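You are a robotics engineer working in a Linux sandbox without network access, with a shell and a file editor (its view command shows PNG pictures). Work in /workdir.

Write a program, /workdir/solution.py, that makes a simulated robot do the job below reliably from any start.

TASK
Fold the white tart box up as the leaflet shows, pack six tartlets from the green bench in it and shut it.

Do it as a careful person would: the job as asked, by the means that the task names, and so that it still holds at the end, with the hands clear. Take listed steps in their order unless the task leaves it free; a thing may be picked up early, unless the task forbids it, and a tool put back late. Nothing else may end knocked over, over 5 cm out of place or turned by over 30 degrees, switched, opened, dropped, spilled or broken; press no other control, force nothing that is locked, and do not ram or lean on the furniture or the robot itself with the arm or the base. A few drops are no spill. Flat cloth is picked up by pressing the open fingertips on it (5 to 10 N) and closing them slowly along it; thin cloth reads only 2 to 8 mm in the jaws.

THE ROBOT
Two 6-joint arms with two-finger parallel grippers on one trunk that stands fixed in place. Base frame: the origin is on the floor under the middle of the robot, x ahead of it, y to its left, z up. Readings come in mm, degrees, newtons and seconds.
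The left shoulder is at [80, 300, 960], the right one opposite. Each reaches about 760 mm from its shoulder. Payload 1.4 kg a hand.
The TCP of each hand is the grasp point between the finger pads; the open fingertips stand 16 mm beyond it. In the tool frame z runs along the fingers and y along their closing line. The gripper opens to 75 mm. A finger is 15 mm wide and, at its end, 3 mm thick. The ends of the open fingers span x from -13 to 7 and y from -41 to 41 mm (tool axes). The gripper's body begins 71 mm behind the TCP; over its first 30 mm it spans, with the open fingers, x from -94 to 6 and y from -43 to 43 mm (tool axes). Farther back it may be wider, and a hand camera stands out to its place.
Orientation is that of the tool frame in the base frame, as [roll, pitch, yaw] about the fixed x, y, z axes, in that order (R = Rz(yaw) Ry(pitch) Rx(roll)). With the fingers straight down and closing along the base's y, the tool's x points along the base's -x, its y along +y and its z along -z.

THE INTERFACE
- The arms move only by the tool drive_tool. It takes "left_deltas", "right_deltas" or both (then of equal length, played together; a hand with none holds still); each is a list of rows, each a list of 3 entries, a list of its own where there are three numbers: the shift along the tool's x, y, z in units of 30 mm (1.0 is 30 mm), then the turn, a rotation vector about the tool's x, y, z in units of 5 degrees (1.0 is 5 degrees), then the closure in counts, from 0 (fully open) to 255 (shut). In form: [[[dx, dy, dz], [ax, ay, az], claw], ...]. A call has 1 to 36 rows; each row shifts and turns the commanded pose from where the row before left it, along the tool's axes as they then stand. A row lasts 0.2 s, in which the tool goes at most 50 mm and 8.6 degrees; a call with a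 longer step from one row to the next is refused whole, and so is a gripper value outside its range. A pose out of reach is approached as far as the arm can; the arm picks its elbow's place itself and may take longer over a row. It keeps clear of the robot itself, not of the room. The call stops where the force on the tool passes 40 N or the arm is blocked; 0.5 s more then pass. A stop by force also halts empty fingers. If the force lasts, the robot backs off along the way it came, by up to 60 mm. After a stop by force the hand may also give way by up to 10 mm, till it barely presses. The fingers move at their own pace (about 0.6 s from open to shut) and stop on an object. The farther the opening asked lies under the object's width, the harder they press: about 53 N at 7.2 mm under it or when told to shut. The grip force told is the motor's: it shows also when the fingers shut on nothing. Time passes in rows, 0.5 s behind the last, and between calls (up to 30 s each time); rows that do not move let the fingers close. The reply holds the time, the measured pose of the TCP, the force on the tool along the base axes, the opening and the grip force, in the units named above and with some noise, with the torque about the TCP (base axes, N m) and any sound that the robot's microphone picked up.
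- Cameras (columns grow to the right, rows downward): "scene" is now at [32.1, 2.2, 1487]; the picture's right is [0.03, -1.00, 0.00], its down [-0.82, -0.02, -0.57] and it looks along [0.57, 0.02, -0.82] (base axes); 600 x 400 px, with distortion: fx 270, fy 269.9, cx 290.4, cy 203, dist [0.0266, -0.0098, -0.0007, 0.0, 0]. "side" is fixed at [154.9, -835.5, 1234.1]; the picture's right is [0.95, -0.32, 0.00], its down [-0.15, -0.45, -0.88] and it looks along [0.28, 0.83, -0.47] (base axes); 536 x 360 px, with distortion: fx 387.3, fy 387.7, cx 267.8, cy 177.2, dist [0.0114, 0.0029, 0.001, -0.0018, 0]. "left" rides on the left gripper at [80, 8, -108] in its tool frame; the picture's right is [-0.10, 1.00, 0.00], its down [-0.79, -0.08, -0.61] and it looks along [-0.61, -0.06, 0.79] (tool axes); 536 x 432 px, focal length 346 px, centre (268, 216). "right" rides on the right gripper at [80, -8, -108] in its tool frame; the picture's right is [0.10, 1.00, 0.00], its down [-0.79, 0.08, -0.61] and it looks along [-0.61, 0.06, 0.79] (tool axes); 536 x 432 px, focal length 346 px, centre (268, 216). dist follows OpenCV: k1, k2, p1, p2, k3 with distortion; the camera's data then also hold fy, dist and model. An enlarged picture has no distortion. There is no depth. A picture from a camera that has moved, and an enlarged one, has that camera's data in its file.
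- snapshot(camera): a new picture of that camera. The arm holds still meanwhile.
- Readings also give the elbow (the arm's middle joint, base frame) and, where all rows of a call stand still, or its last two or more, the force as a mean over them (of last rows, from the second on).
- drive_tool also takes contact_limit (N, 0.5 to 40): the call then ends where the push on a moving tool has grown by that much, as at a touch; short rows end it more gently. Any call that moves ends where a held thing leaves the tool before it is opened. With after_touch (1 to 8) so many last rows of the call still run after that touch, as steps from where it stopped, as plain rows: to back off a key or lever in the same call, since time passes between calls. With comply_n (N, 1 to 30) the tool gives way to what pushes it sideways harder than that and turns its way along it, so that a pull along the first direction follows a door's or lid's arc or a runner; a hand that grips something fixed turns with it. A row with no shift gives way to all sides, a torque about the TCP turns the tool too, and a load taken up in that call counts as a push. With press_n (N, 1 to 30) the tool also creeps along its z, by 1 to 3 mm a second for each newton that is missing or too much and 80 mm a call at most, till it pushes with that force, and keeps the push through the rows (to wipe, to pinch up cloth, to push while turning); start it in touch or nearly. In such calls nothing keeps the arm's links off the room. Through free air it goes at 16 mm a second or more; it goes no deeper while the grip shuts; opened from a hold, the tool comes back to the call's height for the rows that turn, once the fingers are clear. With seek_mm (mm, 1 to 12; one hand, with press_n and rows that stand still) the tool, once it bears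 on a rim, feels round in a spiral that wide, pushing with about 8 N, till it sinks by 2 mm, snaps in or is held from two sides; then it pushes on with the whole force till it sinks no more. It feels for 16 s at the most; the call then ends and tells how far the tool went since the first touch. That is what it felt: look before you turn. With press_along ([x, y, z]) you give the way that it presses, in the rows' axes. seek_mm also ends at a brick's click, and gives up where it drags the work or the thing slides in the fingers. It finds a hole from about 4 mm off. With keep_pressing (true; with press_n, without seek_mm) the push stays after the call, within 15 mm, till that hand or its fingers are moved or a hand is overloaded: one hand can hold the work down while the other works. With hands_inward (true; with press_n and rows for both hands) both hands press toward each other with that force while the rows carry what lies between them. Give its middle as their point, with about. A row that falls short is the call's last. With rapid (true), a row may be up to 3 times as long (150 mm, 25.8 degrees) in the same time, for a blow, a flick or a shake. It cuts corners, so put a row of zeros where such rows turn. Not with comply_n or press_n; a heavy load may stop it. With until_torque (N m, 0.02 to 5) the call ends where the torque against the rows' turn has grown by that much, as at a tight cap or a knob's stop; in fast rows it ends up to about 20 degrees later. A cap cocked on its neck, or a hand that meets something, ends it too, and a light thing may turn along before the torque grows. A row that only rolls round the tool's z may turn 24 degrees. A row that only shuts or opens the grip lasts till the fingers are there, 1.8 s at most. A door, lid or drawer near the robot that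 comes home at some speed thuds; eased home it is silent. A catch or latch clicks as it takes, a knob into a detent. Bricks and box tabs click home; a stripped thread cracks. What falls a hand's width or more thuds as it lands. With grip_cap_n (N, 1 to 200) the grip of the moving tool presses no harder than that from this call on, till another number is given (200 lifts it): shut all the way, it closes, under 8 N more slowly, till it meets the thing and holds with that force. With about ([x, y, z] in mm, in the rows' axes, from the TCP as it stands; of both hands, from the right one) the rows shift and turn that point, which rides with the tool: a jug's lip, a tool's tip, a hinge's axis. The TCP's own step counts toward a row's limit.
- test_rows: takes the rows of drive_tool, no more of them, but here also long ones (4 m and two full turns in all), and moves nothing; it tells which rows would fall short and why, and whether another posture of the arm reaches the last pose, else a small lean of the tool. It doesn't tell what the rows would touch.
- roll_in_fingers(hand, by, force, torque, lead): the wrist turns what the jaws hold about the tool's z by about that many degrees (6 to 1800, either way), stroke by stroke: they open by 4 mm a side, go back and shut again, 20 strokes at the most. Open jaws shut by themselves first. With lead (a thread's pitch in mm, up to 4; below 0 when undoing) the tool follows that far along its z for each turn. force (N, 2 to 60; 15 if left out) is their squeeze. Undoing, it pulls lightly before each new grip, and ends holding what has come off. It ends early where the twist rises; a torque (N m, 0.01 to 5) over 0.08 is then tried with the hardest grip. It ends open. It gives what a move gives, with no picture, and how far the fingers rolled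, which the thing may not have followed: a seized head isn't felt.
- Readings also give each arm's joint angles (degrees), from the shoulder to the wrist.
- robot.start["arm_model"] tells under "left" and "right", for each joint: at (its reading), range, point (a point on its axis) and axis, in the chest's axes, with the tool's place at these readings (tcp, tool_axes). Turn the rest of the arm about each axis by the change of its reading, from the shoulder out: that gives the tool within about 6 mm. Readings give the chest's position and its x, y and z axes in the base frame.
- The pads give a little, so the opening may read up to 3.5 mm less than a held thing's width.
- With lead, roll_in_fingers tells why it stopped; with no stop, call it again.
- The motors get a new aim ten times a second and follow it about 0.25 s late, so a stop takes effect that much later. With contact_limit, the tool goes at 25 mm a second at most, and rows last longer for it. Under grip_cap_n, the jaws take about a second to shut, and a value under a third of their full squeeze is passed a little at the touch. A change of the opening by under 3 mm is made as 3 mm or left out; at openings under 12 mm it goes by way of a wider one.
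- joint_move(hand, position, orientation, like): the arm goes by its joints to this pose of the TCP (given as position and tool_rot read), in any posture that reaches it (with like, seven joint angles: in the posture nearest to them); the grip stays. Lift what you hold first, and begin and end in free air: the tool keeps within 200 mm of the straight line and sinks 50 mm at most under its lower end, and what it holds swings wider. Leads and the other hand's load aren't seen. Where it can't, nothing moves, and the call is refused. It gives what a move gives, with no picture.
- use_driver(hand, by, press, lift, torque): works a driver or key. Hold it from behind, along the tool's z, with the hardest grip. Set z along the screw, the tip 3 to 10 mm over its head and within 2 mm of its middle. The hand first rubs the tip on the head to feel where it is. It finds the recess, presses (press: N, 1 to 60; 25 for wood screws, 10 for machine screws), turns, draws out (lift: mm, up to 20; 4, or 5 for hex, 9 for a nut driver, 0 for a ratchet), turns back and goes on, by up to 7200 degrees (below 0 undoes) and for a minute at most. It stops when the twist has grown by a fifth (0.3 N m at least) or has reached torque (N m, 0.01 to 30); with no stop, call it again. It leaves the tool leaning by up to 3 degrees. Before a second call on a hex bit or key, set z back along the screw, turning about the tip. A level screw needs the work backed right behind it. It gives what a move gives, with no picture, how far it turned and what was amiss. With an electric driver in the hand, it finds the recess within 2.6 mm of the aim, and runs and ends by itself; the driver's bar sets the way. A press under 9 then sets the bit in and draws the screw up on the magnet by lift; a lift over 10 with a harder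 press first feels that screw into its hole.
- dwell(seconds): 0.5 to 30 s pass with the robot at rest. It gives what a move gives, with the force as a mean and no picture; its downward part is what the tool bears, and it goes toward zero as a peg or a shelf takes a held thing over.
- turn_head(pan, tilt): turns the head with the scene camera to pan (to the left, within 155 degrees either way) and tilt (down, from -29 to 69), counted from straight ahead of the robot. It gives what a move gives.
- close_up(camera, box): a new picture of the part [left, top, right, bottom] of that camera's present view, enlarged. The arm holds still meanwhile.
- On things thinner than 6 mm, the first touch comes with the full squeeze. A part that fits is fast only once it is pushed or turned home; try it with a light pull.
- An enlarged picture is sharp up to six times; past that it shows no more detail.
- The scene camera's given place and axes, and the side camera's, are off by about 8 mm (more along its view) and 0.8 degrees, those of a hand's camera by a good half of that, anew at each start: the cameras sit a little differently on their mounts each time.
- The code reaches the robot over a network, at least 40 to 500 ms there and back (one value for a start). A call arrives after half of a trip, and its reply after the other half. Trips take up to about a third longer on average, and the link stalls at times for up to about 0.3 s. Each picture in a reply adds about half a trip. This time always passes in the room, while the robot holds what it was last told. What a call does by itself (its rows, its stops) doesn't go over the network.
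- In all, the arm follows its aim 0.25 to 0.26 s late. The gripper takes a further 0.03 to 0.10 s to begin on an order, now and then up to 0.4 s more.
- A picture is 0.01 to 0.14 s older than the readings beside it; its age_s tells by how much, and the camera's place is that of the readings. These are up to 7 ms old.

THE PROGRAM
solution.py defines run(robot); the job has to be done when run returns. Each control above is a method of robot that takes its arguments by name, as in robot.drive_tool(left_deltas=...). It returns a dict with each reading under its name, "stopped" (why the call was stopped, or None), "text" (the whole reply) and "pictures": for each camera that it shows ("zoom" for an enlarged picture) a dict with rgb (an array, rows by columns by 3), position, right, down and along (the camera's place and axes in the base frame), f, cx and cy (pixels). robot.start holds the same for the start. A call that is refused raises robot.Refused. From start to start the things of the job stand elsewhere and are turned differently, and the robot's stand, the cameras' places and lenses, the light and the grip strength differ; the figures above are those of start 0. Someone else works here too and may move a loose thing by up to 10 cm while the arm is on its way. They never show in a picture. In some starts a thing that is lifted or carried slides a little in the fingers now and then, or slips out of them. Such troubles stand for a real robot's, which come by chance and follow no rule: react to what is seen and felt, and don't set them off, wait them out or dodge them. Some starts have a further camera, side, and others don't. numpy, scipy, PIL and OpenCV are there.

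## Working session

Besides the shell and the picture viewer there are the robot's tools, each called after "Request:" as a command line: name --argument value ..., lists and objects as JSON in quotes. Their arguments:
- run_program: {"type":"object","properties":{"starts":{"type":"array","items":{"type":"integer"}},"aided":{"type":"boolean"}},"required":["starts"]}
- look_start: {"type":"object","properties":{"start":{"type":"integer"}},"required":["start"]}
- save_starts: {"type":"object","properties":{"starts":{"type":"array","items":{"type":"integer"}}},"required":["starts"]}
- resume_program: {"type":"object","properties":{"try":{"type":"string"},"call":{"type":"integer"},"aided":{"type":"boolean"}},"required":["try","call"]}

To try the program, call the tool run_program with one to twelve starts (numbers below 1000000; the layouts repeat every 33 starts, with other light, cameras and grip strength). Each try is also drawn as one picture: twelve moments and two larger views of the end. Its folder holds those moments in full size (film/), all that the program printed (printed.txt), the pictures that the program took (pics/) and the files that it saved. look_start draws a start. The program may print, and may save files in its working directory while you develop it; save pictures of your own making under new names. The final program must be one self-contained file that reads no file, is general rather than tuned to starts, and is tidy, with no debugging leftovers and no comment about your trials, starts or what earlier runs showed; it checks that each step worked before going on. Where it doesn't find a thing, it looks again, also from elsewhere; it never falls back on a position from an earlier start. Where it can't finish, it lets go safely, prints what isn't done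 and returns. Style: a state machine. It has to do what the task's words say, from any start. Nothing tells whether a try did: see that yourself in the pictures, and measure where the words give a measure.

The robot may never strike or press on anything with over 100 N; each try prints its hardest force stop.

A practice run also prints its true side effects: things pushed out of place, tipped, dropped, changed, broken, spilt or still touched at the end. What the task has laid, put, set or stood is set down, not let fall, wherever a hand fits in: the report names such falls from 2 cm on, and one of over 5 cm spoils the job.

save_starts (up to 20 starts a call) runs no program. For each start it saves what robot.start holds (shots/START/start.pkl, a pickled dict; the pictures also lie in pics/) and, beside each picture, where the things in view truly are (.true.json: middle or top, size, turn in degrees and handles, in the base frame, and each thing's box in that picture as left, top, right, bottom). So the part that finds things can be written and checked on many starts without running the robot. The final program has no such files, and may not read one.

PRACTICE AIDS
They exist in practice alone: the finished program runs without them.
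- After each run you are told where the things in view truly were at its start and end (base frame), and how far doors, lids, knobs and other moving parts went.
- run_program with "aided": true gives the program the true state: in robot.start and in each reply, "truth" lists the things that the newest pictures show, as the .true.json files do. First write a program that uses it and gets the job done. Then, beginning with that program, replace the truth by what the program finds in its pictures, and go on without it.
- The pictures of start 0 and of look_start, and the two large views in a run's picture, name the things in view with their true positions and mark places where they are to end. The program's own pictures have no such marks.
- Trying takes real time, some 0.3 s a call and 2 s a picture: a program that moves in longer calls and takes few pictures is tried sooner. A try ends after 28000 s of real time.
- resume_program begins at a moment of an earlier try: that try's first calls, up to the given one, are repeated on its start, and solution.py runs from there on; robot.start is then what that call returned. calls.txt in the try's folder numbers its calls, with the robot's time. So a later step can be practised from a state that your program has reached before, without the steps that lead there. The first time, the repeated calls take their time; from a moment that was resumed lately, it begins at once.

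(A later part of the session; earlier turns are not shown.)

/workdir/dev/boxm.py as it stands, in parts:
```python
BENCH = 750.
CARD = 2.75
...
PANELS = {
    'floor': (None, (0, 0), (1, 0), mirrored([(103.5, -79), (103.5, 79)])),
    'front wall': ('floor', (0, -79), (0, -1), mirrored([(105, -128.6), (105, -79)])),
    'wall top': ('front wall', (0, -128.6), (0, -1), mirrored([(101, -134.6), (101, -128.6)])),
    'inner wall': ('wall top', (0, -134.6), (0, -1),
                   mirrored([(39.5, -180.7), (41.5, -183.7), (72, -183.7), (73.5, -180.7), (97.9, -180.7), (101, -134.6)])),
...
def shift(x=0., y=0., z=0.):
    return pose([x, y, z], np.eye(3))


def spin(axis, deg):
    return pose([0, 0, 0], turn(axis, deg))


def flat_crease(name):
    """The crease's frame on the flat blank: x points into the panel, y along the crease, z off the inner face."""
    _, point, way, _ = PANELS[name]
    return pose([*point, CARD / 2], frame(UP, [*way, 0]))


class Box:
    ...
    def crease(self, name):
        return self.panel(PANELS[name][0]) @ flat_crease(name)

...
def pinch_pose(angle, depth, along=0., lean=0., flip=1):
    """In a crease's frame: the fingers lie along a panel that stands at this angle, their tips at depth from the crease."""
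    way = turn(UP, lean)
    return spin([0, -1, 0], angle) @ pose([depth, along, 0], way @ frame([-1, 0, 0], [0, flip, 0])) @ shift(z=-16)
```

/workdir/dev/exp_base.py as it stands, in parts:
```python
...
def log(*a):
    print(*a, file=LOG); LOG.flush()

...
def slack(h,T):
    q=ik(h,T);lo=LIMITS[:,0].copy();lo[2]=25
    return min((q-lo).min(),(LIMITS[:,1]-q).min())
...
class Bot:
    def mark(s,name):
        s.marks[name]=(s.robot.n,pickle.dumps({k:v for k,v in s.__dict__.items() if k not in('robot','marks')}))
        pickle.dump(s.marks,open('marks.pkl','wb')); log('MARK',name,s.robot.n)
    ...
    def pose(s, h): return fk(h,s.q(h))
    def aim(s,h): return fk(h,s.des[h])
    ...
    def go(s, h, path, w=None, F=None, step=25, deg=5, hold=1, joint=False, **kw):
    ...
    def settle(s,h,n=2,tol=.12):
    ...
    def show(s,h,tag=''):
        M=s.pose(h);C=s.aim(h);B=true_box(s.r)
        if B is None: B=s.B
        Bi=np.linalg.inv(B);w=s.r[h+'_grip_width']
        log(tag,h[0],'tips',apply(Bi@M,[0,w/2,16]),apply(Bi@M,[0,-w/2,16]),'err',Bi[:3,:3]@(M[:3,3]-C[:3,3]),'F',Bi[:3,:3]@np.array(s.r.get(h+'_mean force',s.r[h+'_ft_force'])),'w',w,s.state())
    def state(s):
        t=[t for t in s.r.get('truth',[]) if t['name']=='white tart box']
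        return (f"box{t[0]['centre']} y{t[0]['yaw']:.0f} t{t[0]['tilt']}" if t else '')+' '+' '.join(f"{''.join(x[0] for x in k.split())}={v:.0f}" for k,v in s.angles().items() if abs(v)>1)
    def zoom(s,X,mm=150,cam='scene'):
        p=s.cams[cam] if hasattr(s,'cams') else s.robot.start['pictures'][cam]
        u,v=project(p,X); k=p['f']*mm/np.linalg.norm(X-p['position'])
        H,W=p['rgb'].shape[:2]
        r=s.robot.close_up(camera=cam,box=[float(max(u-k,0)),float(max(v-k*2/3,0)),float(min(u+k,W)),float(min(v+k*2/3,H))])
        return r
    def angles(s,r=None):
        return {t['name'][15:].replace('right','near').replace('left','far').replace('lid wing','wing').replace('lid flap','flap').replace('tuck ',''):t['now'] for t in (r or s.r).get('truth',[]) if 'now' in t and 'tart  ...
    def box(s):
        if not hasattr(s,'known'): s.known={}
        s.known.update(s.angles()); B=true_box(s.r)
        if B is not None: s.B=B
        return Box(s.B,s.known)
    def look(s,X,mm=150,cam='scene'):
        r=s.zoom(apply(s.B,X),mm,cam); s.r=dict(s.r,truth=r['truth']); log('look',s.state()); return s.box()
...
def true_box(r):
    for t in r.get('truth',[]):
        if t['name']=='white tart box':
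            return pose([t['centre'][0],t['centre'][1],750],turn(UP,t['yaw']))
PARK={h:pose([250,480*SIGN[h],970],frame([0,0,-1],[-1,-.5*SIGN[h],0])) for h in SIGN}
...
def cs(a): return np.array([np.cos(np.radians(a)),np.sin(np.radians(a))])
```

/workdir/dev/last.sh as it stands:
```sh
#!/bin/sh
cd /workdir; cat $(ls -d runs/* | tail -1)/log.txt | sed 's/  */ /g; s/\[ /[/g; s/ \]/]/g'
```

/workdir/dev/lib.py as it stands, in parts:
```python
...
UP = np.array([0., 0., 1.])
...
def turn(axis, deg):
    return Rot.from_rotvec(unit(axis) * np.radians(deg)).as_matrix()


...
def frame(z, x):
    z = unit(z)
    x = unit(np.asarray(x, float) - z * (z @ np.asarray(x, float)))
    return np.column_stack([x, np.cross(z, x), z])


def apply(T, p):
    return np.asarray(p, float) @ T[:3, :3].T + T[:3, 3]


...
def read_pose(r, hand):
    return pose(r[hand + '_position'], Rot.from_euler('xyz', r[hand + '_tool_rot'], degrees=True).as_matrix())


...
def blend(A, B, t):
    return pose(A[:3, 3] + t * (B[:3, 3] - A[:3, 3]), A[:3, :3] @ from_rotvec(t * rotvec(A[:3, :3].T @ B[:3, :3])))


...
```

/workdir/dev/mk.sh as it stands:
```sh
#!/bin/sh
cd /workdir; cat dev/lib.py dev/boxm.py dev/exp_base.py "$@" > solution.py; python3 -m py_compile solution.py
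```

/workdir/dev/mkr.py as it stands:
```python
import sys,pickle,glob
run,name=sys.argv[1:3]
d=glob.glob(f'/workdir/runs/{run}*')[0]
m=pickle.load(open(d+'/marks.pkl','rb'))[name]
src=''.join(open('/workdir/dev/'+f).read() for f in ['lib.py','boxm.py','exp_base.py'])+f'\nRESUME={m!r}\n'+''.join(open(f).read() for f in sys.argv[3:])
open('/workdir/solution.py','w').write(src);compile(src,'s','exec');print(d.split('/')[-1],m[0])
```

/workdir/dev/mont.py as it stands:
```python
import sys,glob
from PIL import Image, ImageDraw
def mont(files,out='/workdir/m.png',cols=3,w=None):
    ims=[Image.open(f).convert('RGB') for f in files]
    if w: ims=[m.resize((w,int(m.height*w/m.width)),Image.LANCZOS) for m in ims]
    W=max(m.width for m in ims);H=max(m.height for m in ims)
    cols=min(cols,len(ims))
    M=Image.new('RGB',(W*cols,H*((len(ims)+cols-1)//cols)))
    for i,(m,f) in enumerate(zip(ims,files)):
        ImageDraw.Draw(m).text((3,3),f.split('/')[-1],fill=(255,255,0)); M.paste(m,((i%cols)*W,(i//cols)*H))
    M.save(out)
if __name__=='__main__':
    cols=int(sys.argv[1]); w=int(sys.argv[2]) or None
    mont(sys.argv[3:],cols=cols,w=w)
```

```bash
cd /workdir; dev/last.sh; python3 dev/mont.py 2 600 runs/015_start0/pics/00[1-9]*.png
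```

```text
MARGIN [-12.3 21.2 92.6 87.4 74.1 12.4]
MARGIN [-13.5 22.2 92.1 88.9 72.7 13.5]
MARGIN [-14.7 23.2 91.5 90.4 71.2 14.5]
MARGIN [-16. 24.2 91. 91.9 69.7 15.6]
MARGIN [-17.2 25.2 90.5 93.4 68.3 16.6]
MARGIN [-18.4 26.2 90. 94.9 66.8 17.7]
MARGIN [-19.7 27.2 89.4 96.4 65.3 18.7]
MARGIN [-20.9 28.2 88.9 97.9 63.9 19.8]
MARGIN [-22.1 29.2 88.4 99.4 62.4 20.8]
MARGIN [-23.4 30.2 87.9 100.9 60.9 21.9]
MARGIN [-24.6 31.2 87.3 102.4 59.4 22.9]
MARGIN [-25.8 32.2 86.8 103.9 58. 23.9]
MARGIN [-27.1 33.2 86.3 105.4 56.5 25.]
MARGIN [-28.3 34.2 85.8 106.9 55. 26.]
MARGIN [-29.5 35.3 85.2 108.4 53.6 27.1]
MARGIN [-30.8 36.3 84.7 109.9 52.1 28.1]
MARGIN [-32. 37.3 84.2 111.4 50.6 29.2]
SOUND left hand out of reach, approached as far as the arm can: row 14 (row 14: joint 4 at its end (1 is at the shoulder); short by 4.0 mm and 3.0 degrees)
MARGIN [-32.4 35.9 84.9 109.8 52.5 27.2]
MARGIN [-32.7 34.5 85.5 108.2 54.4 25.2]
MARGIN [-33.1 33.1 86.2 106.6 56.3 23.2]
MARGIN [-33.5 31.7 86.9 105. 58.2 21.2]
MARGIN [-33.9 30.3 87.5 103.4 60.1 19.2]
MARGIN [-34.3 29. 88.2 101.8 62. 17.2]
MARGIN [-34.7 27.6 88.9 100.2 63.9 15.2]
MARGIN [-35. 26.2 89.6 98.6 65.8 13.2]
MARGIN [-35.4 24.8 90.2 97. 67.7 11.2]
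MARGIN [-35.8 23.4 90.9 95.4 69.6 9.2]
MARGIN [-36.2 22. 91.6 93.8 71.5 7.2]
MARGIN [-36.6 20.7 92.2 92.2 73.3 5.2]
MARGIN [-37. 19.3 92.9 90.5 75.2 3.2]
MARGIN [-37.3 17.9 93.6 88.9 77.1 1.2]
MARGIN [-37.7 16.5 94.2 87.3 79. -0.8]
v 50 [(400, 'joint 6 at its end ')] [42. 52.8 76.7 50.5 90. 132.]
v -50 [(400, 'joint 6 at its end ')] [31.2 41.1 98.7 40.2 90. 121.2]
v -100 [(340, 'joint 6 at its end ')] [29.1 28.4 121.4 30.1 90. 119.1]
v -150 [(250, 'joint 6 at its end ')] [29.2 12. 147.3 20.7 90. 119.2]
v -200 [(220, "the arm would meet the robot's b")] [19.3 3.2 158.3 18.5 90. 109.3]
v -250 [(220, "the arm would meet the robot's b")] [2.1 1.3 160.3 18.4 90. 92.1]
v -300 [(220, "the arm would meet the robot's b")] [-15.4 2.5 159. 18.4 90. 74.6]
v -400 [(220, "the arm would meet the robot's b")] [-42. 11.6 147.8 20.6 90. 48.]
v -500 [] 
v2 50 [(160, "the arm would meet the robot's b")] [67.6 37.9 104.7 37.4 90. 67.6]
v2 -50 [(160, "the arm would meet the robot's b")] [60.1 23.4 129.9 26.7 90. 60.1]
v2 -100 [(160, "the arm would meet the robot's b")] [54.2 16.8 140.4 22.8 90. 54.2]
v2 -150 [(160, "the arm would meet the robot's b")] [46.2 10.3 149.5 20.1 90. 46.2]
v2 -200 [(180, "the arm would meet the robot's b")] [31.4 7.5 153.2 19.3 90. 31.4]
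v2 -250 [(190, "the arm would meet the robot's b")] [16. 5.5 155.7 18.8 90. 16.]
v2 -300 [(200, "the arm would meet the robot's b")] [0. 6. 155. 18.9 90. 0.]
v2 -400 [(160, "the arm would meet the robot's b")] [-34.8 4.4 157. 18.7 90. -34.8]
v2 -500 [] 
55 50 [(330, "the arm would meet the robot's b")] [71.3 50.8 103.5 1. 141.1 -30.7]
55 -50 [(330, "the arm would meet the robot's b")] [65.6 40.1 131.5 -22.3 138.4 -38.5]
55 -100 [(330, "the arm would meet the robot's b")] [61.3 36.8 143.7 -35.1 136.1 -43.8]
right hand would fall short: row 10, 11, 12, 13, 14, 15, 16, 17, 18, 19, 20, 21, 22, 23, 24, 25, 26, 27, 28, 29, 30, 31, 32, 33, 34 (row 10: the arm would meet the robot's body; short by 6.0 mm and 0.0 degrees; no clear posture reaches the last pose from here)
55 -150 [(330, "the arm would meet the robot's b")] [55.5 35.8 154.7 -49.7 132.6 -50.3]
55 -200 [(330, "the arm would meet the robot's b")] [47.2 38.4 164.3 -67.1 127. -58.4]
55 -250 [(330, "the arm would meet the robot's b")] [35.2 46.2 171.8 -87.6 118.2 -68.1]
55 -300 [(360, 'joint 4 at its end ')] [15.1 48.1 170.8 -93.1 102.3 -81.3]
55 -400 [(350, 'joint 4 at its end ')] [-20. 49. 172. -94.5 73.7 -101.8]
55 -500 [(350, 'joint 6 at its end ')] [-45.5 37.7 159.5 -62.5 54.2 -120.1]
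55b 50 [(400, 'joint 6 at its end ')] [56.4 44.8 121.7 -25.1 133.1 130.6]
55b -50 [(400, 'joint 6 at its end ')] [45.4 39.3 143.1 -47.7 125.7 120.]
55b -100 [(350, 'joint 6 at its end ')] [45.5 37.7 159.5 -62.5 125.8 120.1]
55b -150 [(330, "the arm would meet the robot's b")] [38.5 43.8 170.3 -82.5 120.7 114.4]
55b -200 [(350, 'joint 4 at its end ')] [20. 49. 172. -94.5 106.3 101.8]
55b -250 [(370, 'joint 4 at its end ')] [2. 47.7 170. -92.9 91.6 91.1]
55b -300 [(360, 'joint 4 at its end ')] [-15.1 48.1 170.8 -93.1 77.7 81.3]
55b -400 [(330, "the arm would meet the robot's b")] [-47.2 38.4 164.3 -67.1 53. 58.4]
55b -500 [(280, "the arm would meet the robot's b")] [-71.1 34.5 146.2 -25.6 39. 30.9]
35 50 [(250, "the arm would meet the robot's b")] [76.4 44.6 100.9 25.1 123.7 -16.4]
35 -50 [(250, "the arm would meet the robot's b")] [72.1 30.2 129.6 8.1 122.9 -21.5]
35 -100 [(250, "the arm would meet the robot's b")] [68.7 23.8 142.3 -0.2 122.1 -25.4]
35 -150 [(250, "the arm would meet the robot's b")] [63.9 17.8 154.1 -8.9 120.8 -30.8]
35 -200 [(250, "the arm would meet the robot's b")] [56.6 12.3 165.4 -18.6 118.4 -38.8]
35 -250 [(250, "the arm would meet the robot's b")] [44.7 8.2 175.7 -30.1 113.7 -50.9]
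35 -300 [(280, 'joint 3 at its end ')] [19.4 10.6 177.8 -41.6 100.9 -73.9]
35 -400 [(280, 'joint 3 at its end ')] [-24.1 10.5 176.6 -39.5 76.5 -110.2]
35 -500 [(380, 'joint 6 at its end ')] [-34.7 24.9 144. -18.6 71. -119.6]
```

View /workdir/m.png

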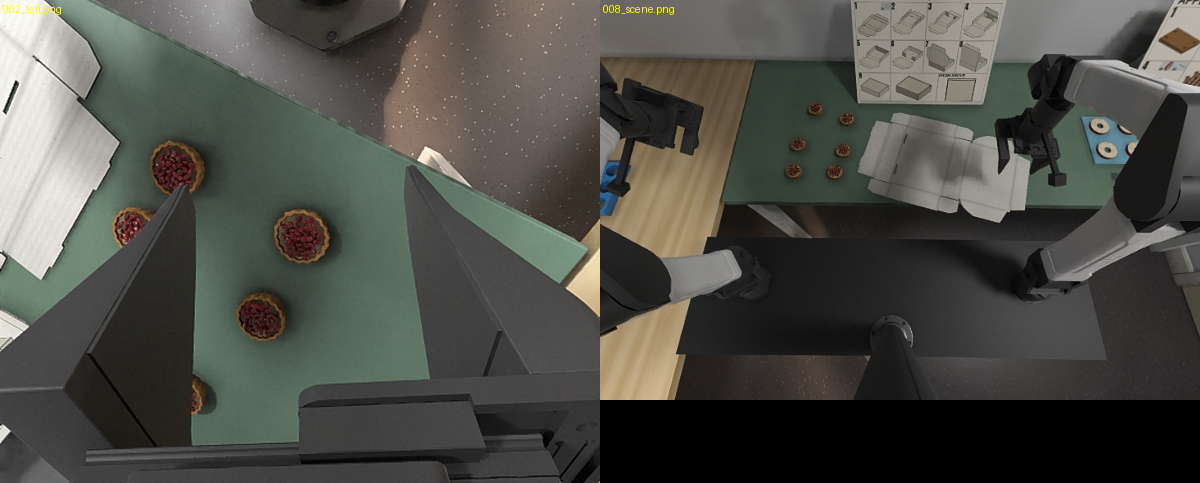

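```bash
cd /workdir
cat > dev/e5.py <<'E'
EDGE=300.
def hull(w):
    f=[(6,26,-55),(6,26,-71),(-97,26,-71),(-97,8,-58),(-56,12,-40),(-56,0,-40)]
    P=[(x,g*(w/2+y),z) for g in(1,-1) for x,y,z in f]
    P+=[(x,y,z) for x in(-94,6) for y in(-43,43) for z in(-71,-101)]
    P+=[(-44+31*c,31*s,z) for c,s in map(cs,range(0,360,45)) for z in(-135,-200)]
    P+=[(80+x,y,-108+z) for x in(-18,18) for y in(-24,24) for z in(-18,18)]
    return np.array(P,float)
def room(h,T,w):
    P=apply(T,hull(w))
    deck=np.max([P[:-8,0]-162,P[:-8,2]-895,np.abs(P[:-8,1])-430],0).min()
    return min(slack(h,T),deck/2+3,(P[:,2].min()-BENCH-CARD)/2+2)
def width(name):
    return apply(np.linalg.inv(flat_crease(name)),np.c_[PANELS[name][3],np.zeros(len(PANELS[name][3]))])[:,0].max()
def tips(p,x,z=(0,0,-1)): return pose(p,frame(z,x))@shift(z=-16)
def travel(b,h,T,w,height=130):
    A=b.aim(h)
    up=lambda T:shift(z=max(0,BENCH+height-apply(T,[0,0,16])[2]))@T
    if A[2,3]<BENCH+height-10 and np.linalg.norm(A[:2,3]-T[:2,3])>30: b.go(h,up(A),hold=0)
    b.go(h,T,w=w,joint=True,step=40,deg=8,grip_cap_n=200,hold=0)
def prise_pose(k,inner,w,along,lean,flip):
    "inner finger tip at x=inner on the card, hand tipped inward by k"
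    return shift(inner,along,CARD/2)@spin([0,-1,0],k)@shift(w/2)@pinch_pose(90,0,0,lean,flip)
def prise(b,h,name,spots,kmax=55,cap=16,N=26,d=7,L=None,side=4,log_all=False):
    X=b.box();H=X.crease(name);rho=X.angles[name];L=L or width(name)
    e=L*cs(rho)[0]+CARD/2*cs(rho)[1];w=e+d;w0=min(w+12,75);k0=-np.degrees(CARD/w0)
    def reach(c):
        ks=[k for k in range(0,kmax+1,5)];r=np.minimum.accumulate([room(h,H@prise_pose(k,-d,w0 if k==0 else w,*c),w0 if k==0 else w) for k in ks])
        ok=r>3
        return (ks[ok.sum()-1]+min(r[0],10)-.2*abs(c[1])-.02*abs(c[0]) if ok[0] else -99),ks[max(ok.sum()-1,0)]
    c=max([(a,l,f) for a in spots for l in(0,-15,15) for f in(1,-1)],key=reach);k1=reach(c)[1]
    log('prise',name,rho,c,k1)
    T=H@prise_pose(k0,-d-(w0-w)/2,w0,*c);zz=L*cs(rho)[1]
    travel(b,h,shift(z=zz+50)@T,w0);b.go(h,shift(z=zz+12)@T);b.settle(h)
    b.go(h,T,step=5,hold=0);b.go(h,T,F=[0,0,-N],hold=0)
    b.go(h,T,w=0,hold=6,grip_cap_n=cap);b.show(h,'squeeze')
    w=b.r[h+'_grip_width']+1
    F=H[:3,:3]@[-side,0,-N]
    def at(k):
        t=min(max(k,0)/20,1);return H@prise_pose(k,(e-w)*(1-t)-1*t,w*(1-t)+(e+1)*t,*c)
    if log_all:
        for k in range(0,k1,10):
            b.go(h,[(at(j),None,F) for j in range(k+2,min(k+10,k1)+1,2)],hold=0);b.show(h,f'k{k+10}')
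    else: b.go(h,[(at(j),None,F) for j in range(0,k1+1,3)]);b.show(h,f'k{k1}')
    if b.r[h+'_grip_width']>20:
        b.go(h,[at(j) for j in range(k1,int(k1*.55),-4)],hold=0)
    b.go(h,b.aim(h),w=75,hold=2,grip_cap_n=200,F=[0,0,-N/2])
    b.go(h,b.aim(h),F=[0,0,0],hold=0);b.go(h,b.aim(h)@shift(z=-60));b.show(h,'up')
def pinch_plan(b,h,name,spots,top=150,L=None,leans=(0,-15,15,-30,30)):
    X=b.box();H=X.crease(name);rho=X.angles[name];L=L or width(name);best=None
    for dl in (0,10,20,28,34):
        a0=rho+dl;w=min(2*L*cs(dl)[1]+18,75)
        s=max((1+(w/2+3)*cs(a0)[0])/max(cs(a0)[1],.1),L*cs(dl)[0]-24)
        if L*cs(dl)[0]-s<11: continue
        for c in [(a,l,f) for a in spots for l in leans for f in(1,-1)]:
            r0=min(room(h,H@pinch_pose(a0,s+abs(c[1])*.12,*c)@shift(z=z),w) for z in(0,-35))
            if r0<3: continue
            A=np.r_[np.arange(a0,top,6),top];r=np.minimum.accumulate([room(h,H@pinch_pose(a,s,*c),3) for a in A])
            if r[0]<=3: continue
            a1=A[(r>3).sum()-1];sc=a1+min(r0,10)-.4*dl-.15*abs(c[1])-.03*abs(c[0])
            if best is None or sc>best[0]: best=(sc,a0,w,s+abs(c[1])*.12,c,a1)
    return best and best[1:]
def grab(b,h,name,plan):
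    a0,w,s,c,a1=plan;log('pinch',name,plan);H=b.box().crease(name);T=H@pinch_pose(a0,s,*c)
    travel(b,h,shift(z=40)@T@shift(z=-35),w);b.go(h,T@shift(z=-35));b.settle(h)
    b.go(h,T,step=6);b.go(h,T,w=0,hold=4);b.show(h,'shut')
def rest(a): return .6*(a-14)
def drop(b,h,w=30,back=45):
    b.go(h,b.aim(h),w=w,hold=3,F=[0,0,0]);b.go(h,b.aim(h)@shift(z=-back));b.show(h,'off')
E
cat > dev/x.py <<'E'
def run(robot):
    b=Bot(robot); B=b.B=true_box(robot.start); h='right'
    b.go('left',PARK['left'],joint=True)
    name='near side'
    for i in range(3):
        plan=pinch_plan(b,h,name,(-40,0,40))
        if plan: break
        prise(b,h,name,(-40,0,40),log_all=True)
    grab(b,h,name,plan);b.mark('pinched');a0,w,s,c,a1=plan
    X=b.box();hand=lambda B,a:Box(B).crease(name)@pinch_pose(a,s,*c)
    goal=pose([EDGE+68,-190,BENCH],turn(UP,180));deep=pose([EDGE-65+103.5,-190,BENCH],turn(UP,180))
    b.go(h,[hand(X.place,a) for a in np.linspace(a0,100,15)],F=[0,0,-3]);b.show(h,'100')
    b.go(h,[hand(blend(X.place,deep,t),100+20*t) for t in np.linspace(.1,1,10)],step=12);b.show(h,'carried')
    log([(a,round(room(h,hand(deep,a),3))) for a in range(120,160,5)])
    top=max(a for a in range(120,151,2) if slack(h,hand(deep,a))>3)
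    b.go(h,[hand(deep,a) for a in range(120,top+1,2)]);b.show(h,f'top{top}')
    lev=lambda a:shift(EDGE,0,BENCH)@spin([0,-1,0],a)@shift(-EDGE,0,-BENCH)@deep
    b.go(h,[hand(lev(k),top+k) for k in range(0,157-top,2)],F=[0,0,-7]);b.show(h,'lever')
    b.zoom(apply(goal,[60,0,40]),170,'side')
    b.go(h,[hand(deep,top)]+[hand(blend(deep,goal,t),top+(85-top)*t) for t in np.linspace(.1,1,10)],F=[0,0,0]);b.show(h,'back')
    drop(b,h);b.mark('near')
    name='far side';b.go(h,PARK[h],joint=True);b.look([-130,0,0],80)
    for i in range(4):
        plan=pinch_plan(b,h,name,(-40,0,40))
        if plan: break
        prise(b,h,name,(-40,0,40),log_all=True)
    grab(b,h,name,plan);a0,w,s,c,a1=plan;X=b.box()
    b.go(h,[hand(X.place,a) for a in np.linspace(a0,a1,20)],F=[0,0,-4]);b.show(h,'top')
    b.go(h,[hand(X.place,a) for a in np.linspace(a1,rest(a1),14)],F=[0,0,0]);drop(b,h);b.mark('far')
E
dev/mk.sh dev/e5.py dev/x.py
```

```text
(no output)
```

Request:
run_program --starts '[0]' --aided true

```text
start 0: the program crashed; ended at 241 s after 100 calls; force stops 6, the hardest at 50 N; side effects: tart box is still touched; tart box does not stay where it was left; picture: runs/016_start0/film.png
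truly, at the start (base frame, mm): white tart box middle [441.0, -94.0, 751.0], turned 165.0 degrees; tartlet middle [388.0, 171.0, 760.0], turned -89.0 degrees; white tart box inside top [441.0, -96.0, 753.0], turned 165.0 degrees; tartlet middle [389.0, 295.0, 760.0], turned -41.0 degrees; tartlet middle [580.0, 150.0, 760.0], turned 87.0 degrees; tartlet middle [463.0, 152.0, 760.0], turned -25.0 degrees; tartlet middle [619.0, 256.0, 760.0], turned 123.0 degrees; tartlet middle [482.0, 294.0, 760.0], turned 22.0 degrees; white tart box right side middle [317.0, -60.0, 751.0], turned to 0.0 degrees (shut 90.0, open 0.0); white tart box right back ear middle [290.0, -160.0, 751.0], turned to 0.0 degrees (shut 90.0, open 0.0); white tart box right front ear middle [345.0, 41.0, 751.0], turned to -0.0 degrees (shut 90.0, open 0.0); white tart box back wall middle [414.0, -194.0, 751.0], turned to -0.0 degrees (shut 90.0, open 0.0); white tart box right lid wing middle [273.0, -261.0, 751.0], turned to 0.0 degrees (shut 90.0, open 0.0); white tart box front wall middle [468.0, 6.0, 751.0], turned to -0.0 degrees (shut 90.0, open 0.0); white tart box wall top middle [476.0, 33.0, 751.0], turned to -0.0 degrees (shut 90.0, open 0.0); white tart box inner wall middle [483.0, 59.0, 751.0], turned to -0.0 degrees (shut 90.0, open 0.0)
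truly, at the end (base frame, mm): white tart box middle [256.0, -200.0, 718.0], turned 174.0 degrees; tartlet middle [388.0, 171.0, 760.0], turned -89.0 degrees; white tart box inside top [255.0, -201.0, 719.0], turned 174.0 degrees; tartlet middle [389.0, 295.0, 760.0], turned -41.0 degrees; tartlet middle [580.0, 150.0, 760.0], turned 87.0 degrees; tartlet middle [463.0, 152.0, 760.0], turned -25.0 degrees; tartlet middle [619.0, 256.0, 760.0], turned 123.0 degrees; tartlet middle [482.0, 294.0, 760.0], turned 22.0 degrees; white tart box left side middle [352.0, -210.0, 804.0], turned to 3.6 degrees (shut 90.0, open 0.0); white tart box left front ear middle [358.0, -105.0, 810.0], turned to 0.9 degrees (shut 90.0, open 0.0); white tart box left back ear middle [345.0, -313.0, 799.0], turned to 1.1 degrees (shut 90.0, open 0.0); white tart box front wall middle [263.0, -96.0, 724.0], turned to 0.0 degrees (shut 90.0, open 0.0); white tart box back wall middle [250.0, -303.0, 713.0], turned to 0.0 degrees (shut 90.0, open 0.0); white tart box wall top middle [264.0, -68.0, 725.0], turned to -0.0 degrees (shut 90.0, open 0.0); white tart box inner wall middle [266.0, -41.0, 726.0], turned to -0.0 degrees (shut 90.0, open 0.0); white tart box left lid wing middle [333.0, -414.0, 786.0], turned to 0.7 degrees (shut 90.0, open 0.0)
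truly, parts that move: white tart box right side turns from 90 (shut) to 0 (open) degrees: 0 at the start, 0 to 148.3 on the way, 84.7 at the end; white tart box right back ear turns from 90 (shut) to 0 (open) degrees: 0 at the start, -26.6 to 0 on the way, -11.2 at the end; white tart box right front ear turns from 90 (shut) to 0 (open) degrees: -0 at the start, -26.4 to -0 on the way, -11 at the end; white tart box back wall turns from 90 (shut) to 0 (open) degrees: -0 at the start, -1.2 to 0.1 on the way, 0 at the end; white tart box right lid wing turns from 90 (shut) to 0 (open) degrees: 0 at the start, 0 to 0.2 on the way, 0.2 at the end; white tart box front wall turns from 90 (shut) to 0 (open) degrees: -0 at the start, -0 to 3.2 on the way, 0 at the end; white tart box wall top turns from 90 (shut) to 0 (open) degrees: -0 at the start, -0 to -0 on the way, -0 at the end; white tart box inner wall turns from 90 (shut) to 0 (open) degrees: -0 at the start, -0 to -0 on the way, -0 at the end
Traceback (most recent call last):
  File "solution.py", line 431, in run
    grab(b,h,name,plan);a0,w,s,c,a1=plan;X=b.box()
    ~~~~^^^^^^^^^^^^^^^
  File "solution.py", line 399, in grab
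    a0,w,s,c,a1=plan;log('pinch',name,plan);H=b.box().crease(name);T=H@pinch_pose(a0,s,*c)
    ^^^^^^^^^^^
TypeError: cannot unpack non-iterable NoneType object
```

```bash
cd /workdir; dev/last.sh
```

```text
prise near side 0.0 (0, 15, 1) 50
squeeze r tips [155.2 10.4 -8.3] [97.6 10.1 -5.3] err [2.3 9.6 -8.] F [2.4 0.3 29.1] w 57.7 box[441.0, -94.0, 751.0] y165 t0 
k10 r tips [148. 7. 6.7] [91. 6.7 -0.2] err [-4.3 5.9 -3.9] F [11.2 1.9 25.5] w 57.4 box[441.0, -94.0, 751.0] y165 t0 ns=13
k20 r tips [144.3 6.9 16.3] [90.1 6.5 0.1] err [-7.8 5.9 -2.6] F [12.5 2.1 26.9] w 56.6 box[441.0, -94.0, 751.0] y165 t0 ns=26
k30 r tips [139.2 6.6 23.7] [91.2 6.4 -0.1] err [-8. 5.7 -2.7] F [11.4 2.8 28.2] w 53.6 box[441.0, -94.0, 751.0] y165 t0 ns=37
k40 r tips [135.5 6.5 27.7] [99.5 6.8 -0.1] err [-3.6 5.9 -4.4] F [10.8 3.1 27.9] w 45.5 box[441.0, -94.0, 751.0] y165 t0 ns=43
k50 r tips [129.5 6.5 33.] [99.5 6.6 -0.3] err [-3.7 6. -4.9] F [11.2 3.3 28.7] w 44.8 box[441.0, -94.0, 751.0] y165 t0 ns=54
up r tips [128.1 15.6 85.9] [63.4 15.5 49.2] err [-1.4 0.5 2.3] F [0.7 0.8 -4.4] w 74.4 box[443.0, -95.0, 752.0] y165 t0 ns=24
pinch near side (52.5, np.float64(63.63263590278858), np.float64(31.57597280017145), (0, 30, 1), np.float64(142.5))
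shut r tips [133.3 1.2 31.9] [131.6 1.2 33.3] err [-7.8 -7. 5.7] F [2.7 3.6 4.3] w 2.2 box[462.0, -94.0, 751.0] y164 t0 ns=47
MARK pinched 24
100 r tips [99.4 1.1 43.2] [97.5 1.1 43.] err [-14. -5.1 10.6] F [6.3 4. 9.5] w 1.9 box[478.0, -94.0, 751.0] y163 t0 ns=96
carried r tips [81.9 3.8 26.4] [80.2 3.8 25.5] err [-0.7 -5.5 -3.] F [-1. -2.1 2.9] w 1.9 box[332.0, -176.0, 762.0] y-177 t13 ns=132 nfe=-2 bw=-1 fw=1
[(120, 28), (125, 25), (130, 22), (135, 19), (140, 14), (145, 9), (150, 3), (155, -3)]
top150 r tips [68.8 4.9 27.3] [67.7 4.9 25.4] err [-2.9 -4.9 8.8] F [7.1 -2.5 10.6] w 2.2 box[333.0, -176.0, 751.0] y-177 t0 ns=145 nbe=-17 nfe=-17
lever r tips [66.9 4.5 21.7] [65.7 4.5 19.8] err [-4.6 -5.3 10.1] F [5.2 -2.1 15.2] w 2.2 box[333.0, -176.0, 753.0] y-177 t2 ns=148 nbe=-26 nfe=-26
back r tips [100.6 -0.4 35.6] [98.7 -0.3 35.8] err [7.8 -3.8 2.7] F [-4.6 2.3 0.8] w 1.9 box[353.0, -183.0, 775.0] y-178 t18 ns=104 nbe=-11 nfe=-11 bw=-1 fw=3
off r tips [114.3 24.2 74.] [84.5 24.9 77.4] err [-3.3 -0.1 4.] F [0.6 -2.4 -4.8] w 30.0 box[361.0, -186.0, 752.0] y-179 t0 ns=85 nbe=-11 nfe=-11
MARK near 32
look box[361.0, -186.0, 752.0] y-179 t0 nbe=-11 ns=85
prise far side 0.0 (0, 0, 1) 55
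squeeze r tips [-149.6 4.6 -10.9] [-85.3 3.9 -7.] err [5.5 4.1 -10.3] F [1.1 -0.5 28.] w 64.4 box[362.0, -186.0, 751.0] y-179 t0 
k10 r tips [-146. 3.1 3.3] [-86.5 3.4 -2.8] err [17.5 7.1 -7.3] F [-12.5 1.1 20.7] w 59.9 box[349.0, -188.0, 751.0] y-180 t0 fs=11
k20 r tips [-128.9 3.3 5.4] [-85. 3.8 -5.] err [29.1 7.5 -10.5] F [-8.9 1.1 24.2] w 45.1 box[349.0, -188.0, 751.0] y-180 t0 fs=1
k30 r tips [-88.7 4.5 -6.3] [-83.8 4.7 -8.] err [47. 8.3 -21.1] F [-3.8 1.5 28.8] w 5.2 box[349.0, -188.0, 751.0] y-180 t0 fs=1 ns=85
STOPPED stopped in row 5 (right hand): the force on the tool passed its limit at 50 N (the readings are from after the stop); the commanded pose is now the measured one
k40 r tips [-91.5 2. 0.8] [-91.5 2. 0.8] err [0. 0. 0.] F [3.8 1.1 2.6] w 0.0 box[349.0, -188.0, 751.0] y-180 t0 fs=1 ns=85
STOPPED stopped in row 9 (right hand): the force on the tool passed its limit at 42 N (the readings are from after the stop); the commanded pose is now the measured one
k50 r tips [-93.3 1.6 2.4] [-93.3 1.6 2.4] err [0. 0. 0.] F [3.3 1.7 6.7] w 0.0 box[349.0, -188.0, 751.0] y-180 t0 fs=1 ns=85
STOPPED stopped in row 9 (right hand): the force on the tool passed its limit at 41 N (the readings are from after the stop); the commanded pose is now the measured one
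k60 r tips [-93.1 1.7 3.3] [-93.1 1.7 3.3] err [0. 0. 0.] F [2.3 2.1 4.9] w 0.0 box[349.0, -188.0, 751.0] y-180 t0 fs=1 ns=85
STOPPED stopped in row 7 (right hand): the arm was blocked (hand on something outside); the commanded pose is now the measured one
up r tips [-93.5 3.9 96.7] [-44.2 4.2 40.6] err [2.8 1.6 -2.6] F [-5.5 0.2 -3.7] w 74.7 box[350.0, -188.0, 751.0] y-180 t0 fs=1 ns=85
prise far side 1.1 (0, 0, 1) 55
squeeze r tips [-127.4 4.5 -8.4] [-127.4 4.5 -8.4] err [-4.9 3.4 -9.8] F [-0.2 0.2 29.8] w 0.0 box[352.0, -187.0, 752.0] y-180 t0 
k10 r tips [-126.9 2.7 -4.1] [-126.9 2.7 -4.1] err [9.7 1.5 -9.] F [-9.9 -0.8 22.4] w 0.0 box[352.0, -187.0, 752.0] y-180 t0 
STOPPED stopped in row 5 (right hand): the arm was blocked (hand on something outside); the commanded pose is now the measured one
k20 r tips [-132.2 1.5 2.] [-132.2 1.5 2.] err [0. 0. 0.] F [0.3 1.4 2.8] w 0.0 box[338.0, -190.0, 752.0] y180 t0 
STOPPED stopped in row 13 (right hand): the arm was blocked (hand on something outside); the commanded pose is now the measured one
k30 r tips [-131. 2.2 2.1] [-131. 2.2 2.1] err [0. 0. 0.] F [1.3 0.5 2.5] w 0.0 box[320.0, -193.0, 751.0] y-180 t0 
STOPPED stopped in row 13 (right hand): the arm was blocked (hand on something outside); the commanded pose is now the measured one
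k40 r tips [-130.1 1.5 1.9] [-130.1 1.5 1.9] err [0. 0. 0.] F [3. 1.6 6.9] w 0.0 box[318.0, -194.0, 752.0] y-180 t0 
STOPPED stopped in row 13 (right hand): the arm was blocked; the commanded pose is now the measured one
k50 r tips [-128.6 1.6 2.] [-128.6 1.6 2.] err [0. 0. 0.] F [4.2 2.3 9.3] w 0.0 box[315.0, -195.0, 751.0] y-180 t0 
STOPPED stopped in row 10 (right hand): the arm was blocked; the commanded pose is now the measured one
k60 r tips [-129.2 1.4 0.9] [-129.2 1.4 0.9] err [0. 0. 0.] F [3.8 0.9 10.3] w 0.0 box[314.0, -195.0, 751.0] y-180 t0 
up r tips [-120.3 4. 61.] [-69.3 6.2 6.9] err [-1.3 1.7 -6.9] F [-3.9 1.2 -6.7] w 74.4 box[305.0, -192.0, 752.0] y-180 t0 ns=85
prise far side 1.0 (0, 0, 1) 55
squeeze r tips [-147.9 0.8 -10.5] [-94.8 0.5 -6.8] err [0.5 -0.5 -10.1] F [-3.9 1.1 31.7] w 53.3 box[307.0, -191.0, 752.0] y-180 t0 ffe=1 fbe=1
k10 r tips [-145.2 1.4 4.2] [-92.8 1.3 -3.1] err [4.2 0.3 -6.6] F [-12. -1. 23.7] w 52.9 box[307.0, -191.0, 751.0] y-180 t0 fs=14 ffe=1 fbe=1
STOPPED stopped in row 5 (right hand): the arm was blocked (hand on something outside); the commanded pose is now the measured one
k20 r tips [-151.1 0.8 16.9] [-109.8 0.2 2.7] err [0. 0. 0.] F [0.2 -0.4 -0.1] w 43.7 box[300.0, -192.0, 752.0] y180 t0 fs=16 fbe=1
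STOPPED stopped in row 13 (right hand): the arm was blocked (hand on something outside); the commanded pose is now the measured one
k30 r tips [-109.1 2.2 1.1] [-109.1 2.2 1.1] err [0. 0. 0.] F [1.6 -0.4 5.6] w 0.0 box[287.0, -207.0, 752.0] y-173 t0 fs=4 fbe=1
STOPPED stopped in row 10 (right hand): the force on the tool passed its limit at 47 N (the readings are from after the stop); the commanded pose is now the measured one
k40 r tips [-109.4 1.4 1.6] [-109.4 1.4 1.6] err [0. 0. 0.] F [3. 0.4 6.1] w 0.0 box[288.0, -207.0, 752.0] y-173 t0 fs=4 fbe=1
STOPPED stopped in row 12 (right hand): the force on the tool passed its limit at 40 N (the readings are from after the stop); the commanded pose is now the measured one
k50 r tips [-109.3 0.2 2.6] [-109.3 0.2 2.6] err [0. 0. 0.] F [4.1 1.1 7.2] w 0.0 box[287.0, -207.0, 752.0] y-174 t0 fs=5 fbe=1 ns=85
STOPPED stopped in row 10 (right hand): the arm was blocked (hand on something outside); the commanded pose is now the measured one
SOUND right hand out of reach, approached as far as the arm can: row 9 (row 9: the arm would meet the robot's body; short by 7.0 mm and 1.0 degrees)
k60 r tips [-108.2 0.8 2.9] [-108.2 0.8 2.9] err [0. 0. 0.] F [1.6 -0.7 10.2] w 0.0 box[287.0, -206.0, 751.0] y-174 t0 fs=5 fbe=1 ns=85
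STOPPED stopped in row 7 (right hand): the arm was blocked (hand on something outside); the commanded pose is now the measured one
up r tips [-103.4 3.3 97.6] [-57.8 -1.7 38.6] err [2.9 0.4 -1.8] F [-5.3 2.9 -6.] w 74.7 box[290.0, -203.0, 752.0] y-174 t0 fs=5 fbe=1 ns=85
prise far side 5.1 (0, 0, 1) 55
squeeze r tips [-130.8 4.3 -7.4] [-125.3 4.2 -7.2] err [-5.8 2.5 -8.7] F [-0. 0.5 30.9] w 5.5 box[292.0, -201.0, 752.0] y-174 t1 fbe=1
k10 r tips [-127.3 3.9 -3.6] [-127.3 3.9 -3.6] err [7.8 2. -8.7] F [-10.3 -1.1 20.2] w 0.0 box[292.0, -201.0, 752.0] y-174 t1 fbe=1
STOPPED stopped in row 5 (right hand): the arm was blocked (hand on something outside); the commanded pose is now the measured one
k20 r tips [-131.8 2.7 1.8] [-131.8 2.7 1.8] err [0. 0. 0.] F [0.6 0.8 3.4] w 0.0 box[275.0, -205.0, 752.0] y-175 t1 fbe=1
STOPPED stopped in row 13 (right hand): the arm was blocked (hand on something outside); the commanded pose is now the measured one
k30 r tips [-129.2 3. 2.1] [-129.2 3. 2.1] err [0. 0. 0.] F [0. 0.3 4.4] w 0.0 box[261.0, -207.0, 753.0] y-176 t1 fbe=1
STOPPED stopped in row 13 (right hand): the arm was blocked (hand on something outside); the commanded pose is now the measured one
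SOUND right hand out of reach, approached as far as the arm can: row 13 (row 13: the arm would meet the robot's body; short by 4.0 mm and 1.0 degrees)
k40 r tips [-126.4 3.4 2.2] [-126.4 3.4 2.2] err [0. 0. 0.] F [2.2 1. 6.7] w 0.0 box[261.0, -207.0, 753.0] y-176 t1 fbe=1
SOUND right hand out of reach, approached as far as the arm can: row 9 (row 9: the arm would meet the robot's body; short by 21.0 mm and 4.0 degrees)
k50 r tips [-116.1 6.5 -8.9] [-116.1 6.5 -8.9] err [28.2 10.9 -27.8] F [2.3 3.7 36.6] w 0.0 box[261.0, -206.0, 753.0] y-176 t1 fbe=1
SOUND right hand out of reach, approached as far as the arm can: row 2 (row 2: the arm would meet the robot's body; short by 4.0 mm and 2.0 degrees)
k60 r tips [-116.2 6.5 -8.9] [-116.2 6.5 -8.9] err [26.1 10.9 -27.9] F [1.7 4.6 37.8] w 0.0 box[261.0, -206.0, 753.0] y-176 t1 fbe=1
STOPPED stopped in row 2 (right hand): the force on the tool passed its limit at 49 N (the readings are from after the stop); the commanded pose is now the measured one
up r tips [-124.2 -11.7 71.3] [-66. 0.1 26.1] err [9.1 0.8 -9.4] F [-5.2 0.9 -3.9] w 74.7 box[257.0, -200.0, 719.0] y175 t41 fs=4 fbe=1
```

```bash
cd /workdir
python3 - <<'E'
s=open('/workdir/dev/exp_base.py').read()
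s=s.replace("""'w',w,s.state())""","""'w',w,'gap',round(np.linalg.norm(s.cmd[h][:3,3]-read_pose(s.r,h)[:3,3])),s.state())""")
s=s.replace("""                break
""","""                if getattr(s,'strict',True): s.show(h,'stop'); raise SystemExit
                break
""",1)
open('/workdir/dev/exp_base.py','w').write(s)
E
cat > dev/x.py <<'E'
def run(robot):
    b=Bot(robot); h='right'; name='far side'
    b.look([-130,0,0],80)
    for N,bias,cap in ((16,0,12),(16,-1.5,12),(10,-1.5,10),(22,-1.5,14),(16,-3,12)):
        X=b.box();H=X.crease(name);c=(0,0,1);e=48.6;d=7;w=e+d;w0=w+14
        T=H@prise_pose(-np.degrees(CARD/w0)+bias,-d-7,w0,*c);log('---',N,bias,cap)
        travel(b,h,shift(z=40)@T,w0);b.go(h,shift(z=12)@T);b.settle(h);b.show(h,'above')
        T=shift(z=-3)@T
        b.go(h,T,step=5,hold=1);b.show(h,'touch');b.go(h,T,F=[0,0,-N],hold=1);b.show(h,'press')
        b.go(h,T,w=w-14,hold=6,grip_cap_n=cap);b.show(h,'squeeze')
        w=b.r[h+'_grip_width']
        b.go(h,[shift(z=-3)@H@prise_pose(j,e-w,w,*c) for j in range(0,10,3)]);b.show(h,'k9')
        b.go(h,[shift(z=-3)@H@prise_pose(j,e-w,w,*c) for j in range(9,-3,-3)])
        b.go(h,b.aim(h),w=w0,hold=2,grip_cap_n=200)
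        b.go(h,b.aim(h),F=[0,0,0],hold=0);b.go(h,b.aim(h)@shift(z=-40))
E
python3 dev/mkr.py 016 near dev/e5.py dev/x.py
```

```text
016_start0 32
```

Request:
resume_program --try "016_start0" --call 32 --aided true

```text
start 0: the program ran to its end; ended at 202 s after 62 calls; force stops 0; side effects: none; picture: runs/017_start0/film.png
truly, at the start (base frame, mm): white tart box middle [441.0, -94.0, 751.0], turned 165.0 degrees; tartlet middle [388.0, 171.0, 760.0], turned -89.0 degrees; white tart box inside top [441.0, -96.0, 753.0], turned 165.0 degrees; tartlet middle [389.0, 295.0, 760.0], turned -41.0 degrees; tartlet middle [580.0, 150.0, 760.0], turned 87.0 degrees; tartlet middle [463.0, 152.0, 760.0], turned -25.0 degrees; tartlet middle [619.0, 256.0, 760.0], turned 123.0 degrees; tartlet middle [482.0, 294.0, 760.0], turned 22.0 degrees; white tart box right side middle [317.0, -60.0, 751.0], turned to 0.0 degrees (shut 90.0, open 0.0); white tart box right back ear middle [290.0, -160.0, 751.0], turned to 0.0 degrees (shut 90.0, open 0.0); white tart box right front ear middle [345.0, 41.0, 751.0], turned to -0.0 degrees (shut 90.0, open 0.0); white tart box back wall middle [414.0, -194.0, 751.0], turned to -0.0 degrees (shut 90.0, open 0.0); white tart box right lid wing middle [273.0, -261.0, 751.0], turned to 0.0 degrees (shut 90.0, open 0.0); white tart box front wall middle [468.0, 6.0, 751.0], turned to -0.0 degrees (shut 90.0, open 0.0); white tart box wall top middle [476.0, 33.0, 751.0], turned to -0.0 degrees (shut 90.0, open 0.0); white tart box inner wall middle [483.0, 59.0, 751.0], turned to -0.0 degrees (shut 90.0, open 0.0)
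truly, at the end (base frame, mm): white tart box middle [363.0, -184.0, 751.0], turned -180.0 degrees; tartlet middle [388.0, 171.0, 760.0], turned -89.0 degrees; white tart box inside top [363.0, -186.0, 753.0], turned -180.0 degrees; tartlet middle [389.0, 295.0, 760.0], turned -41.0 degrees; tartlet middle [580.0, 150.0, 760.0], turned 87.0 degrees; tartlet middle [463.0, 152.0, 760.0], turned -25.0 degrees; tartlet middle [619.0, 256.0, 760.0], turned 123.0 degrees; tartlet middle [482.0, 294.0, 760.0], turned 22.0 degrees; white tart box left side middle [491.0, -183.0, 752.0], turned to 1.9 degrees (shut 90.0, open 0.0); white tart box left back ear middle [492.0, -287.0, 753.0], turned to 0.4 degrees (shut 90.0, open 0.0); white tart box left front ear middle [491.0, -78.0, 752.0], turned to 0.3 degrees (shut 90.0, open 0.0); white tart box back wall middle [363.0, -288.0, 752.0], turned to 0.0 degrees (shut 90.0, open 0.0); white tart box front wall middle [362.0, -80.0, 752.0], turned to 0.1 degrees (shut 90.0, open 0.0); white tart box wall top middle [362.0, -53.0, 752.0], turned to -0.0 degrees (shut 90.0, open 0.0); white tart box left lid wing middle [482.0, -389.0, 752.0], turned to 0.2 degrees (shut 90.0, open 0.0); white tart box inner wall middle [362.0, -25.0, 752.0], turned to -0.0 degrees (shut 90.0, open 0.0)
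truly, parts that move: white tart box right side turns from 90 (shut) to 0 (open) degrees: 0 at the start, 0 to 148.3 on the way, 85.4 at the end; white tart box right back ear turns from 90 (shut) to 0 (open) degrees: 0 at the start, -26.6 to 0 on the way, -11.2 at the end; white tart box right front ear turns from 90 (shut) to 0 (open) degrees: -0 at the start, -26.4 to -0 on the way, -11 at the end; white tart box back wall turns from 90 (shut) to 0 (open) degrees: -0 at the start, -1.2 to -0 on the way, 0 at the end; white tart box right lid wing turns from 90 (shut) to 0 (open) degrees: 0 at the start, 0 to 0.2 on the way, 0.2 at the end; white tart box front wall turns from 90 (shut) to 0 (open) degrees: -0 at the start, -0 to 3.2 on the way, 0.1 at the end; white tart box wall top turns from 90 (shut) to 0 (open) degrees: -0 at the start, -0 to -0 on the way, -0 at the end; white tart box inner wall turns from 90 (shut) to 0 (open) degrees: -0 at the start, -0 to -0 on the way, -0 at the end
```

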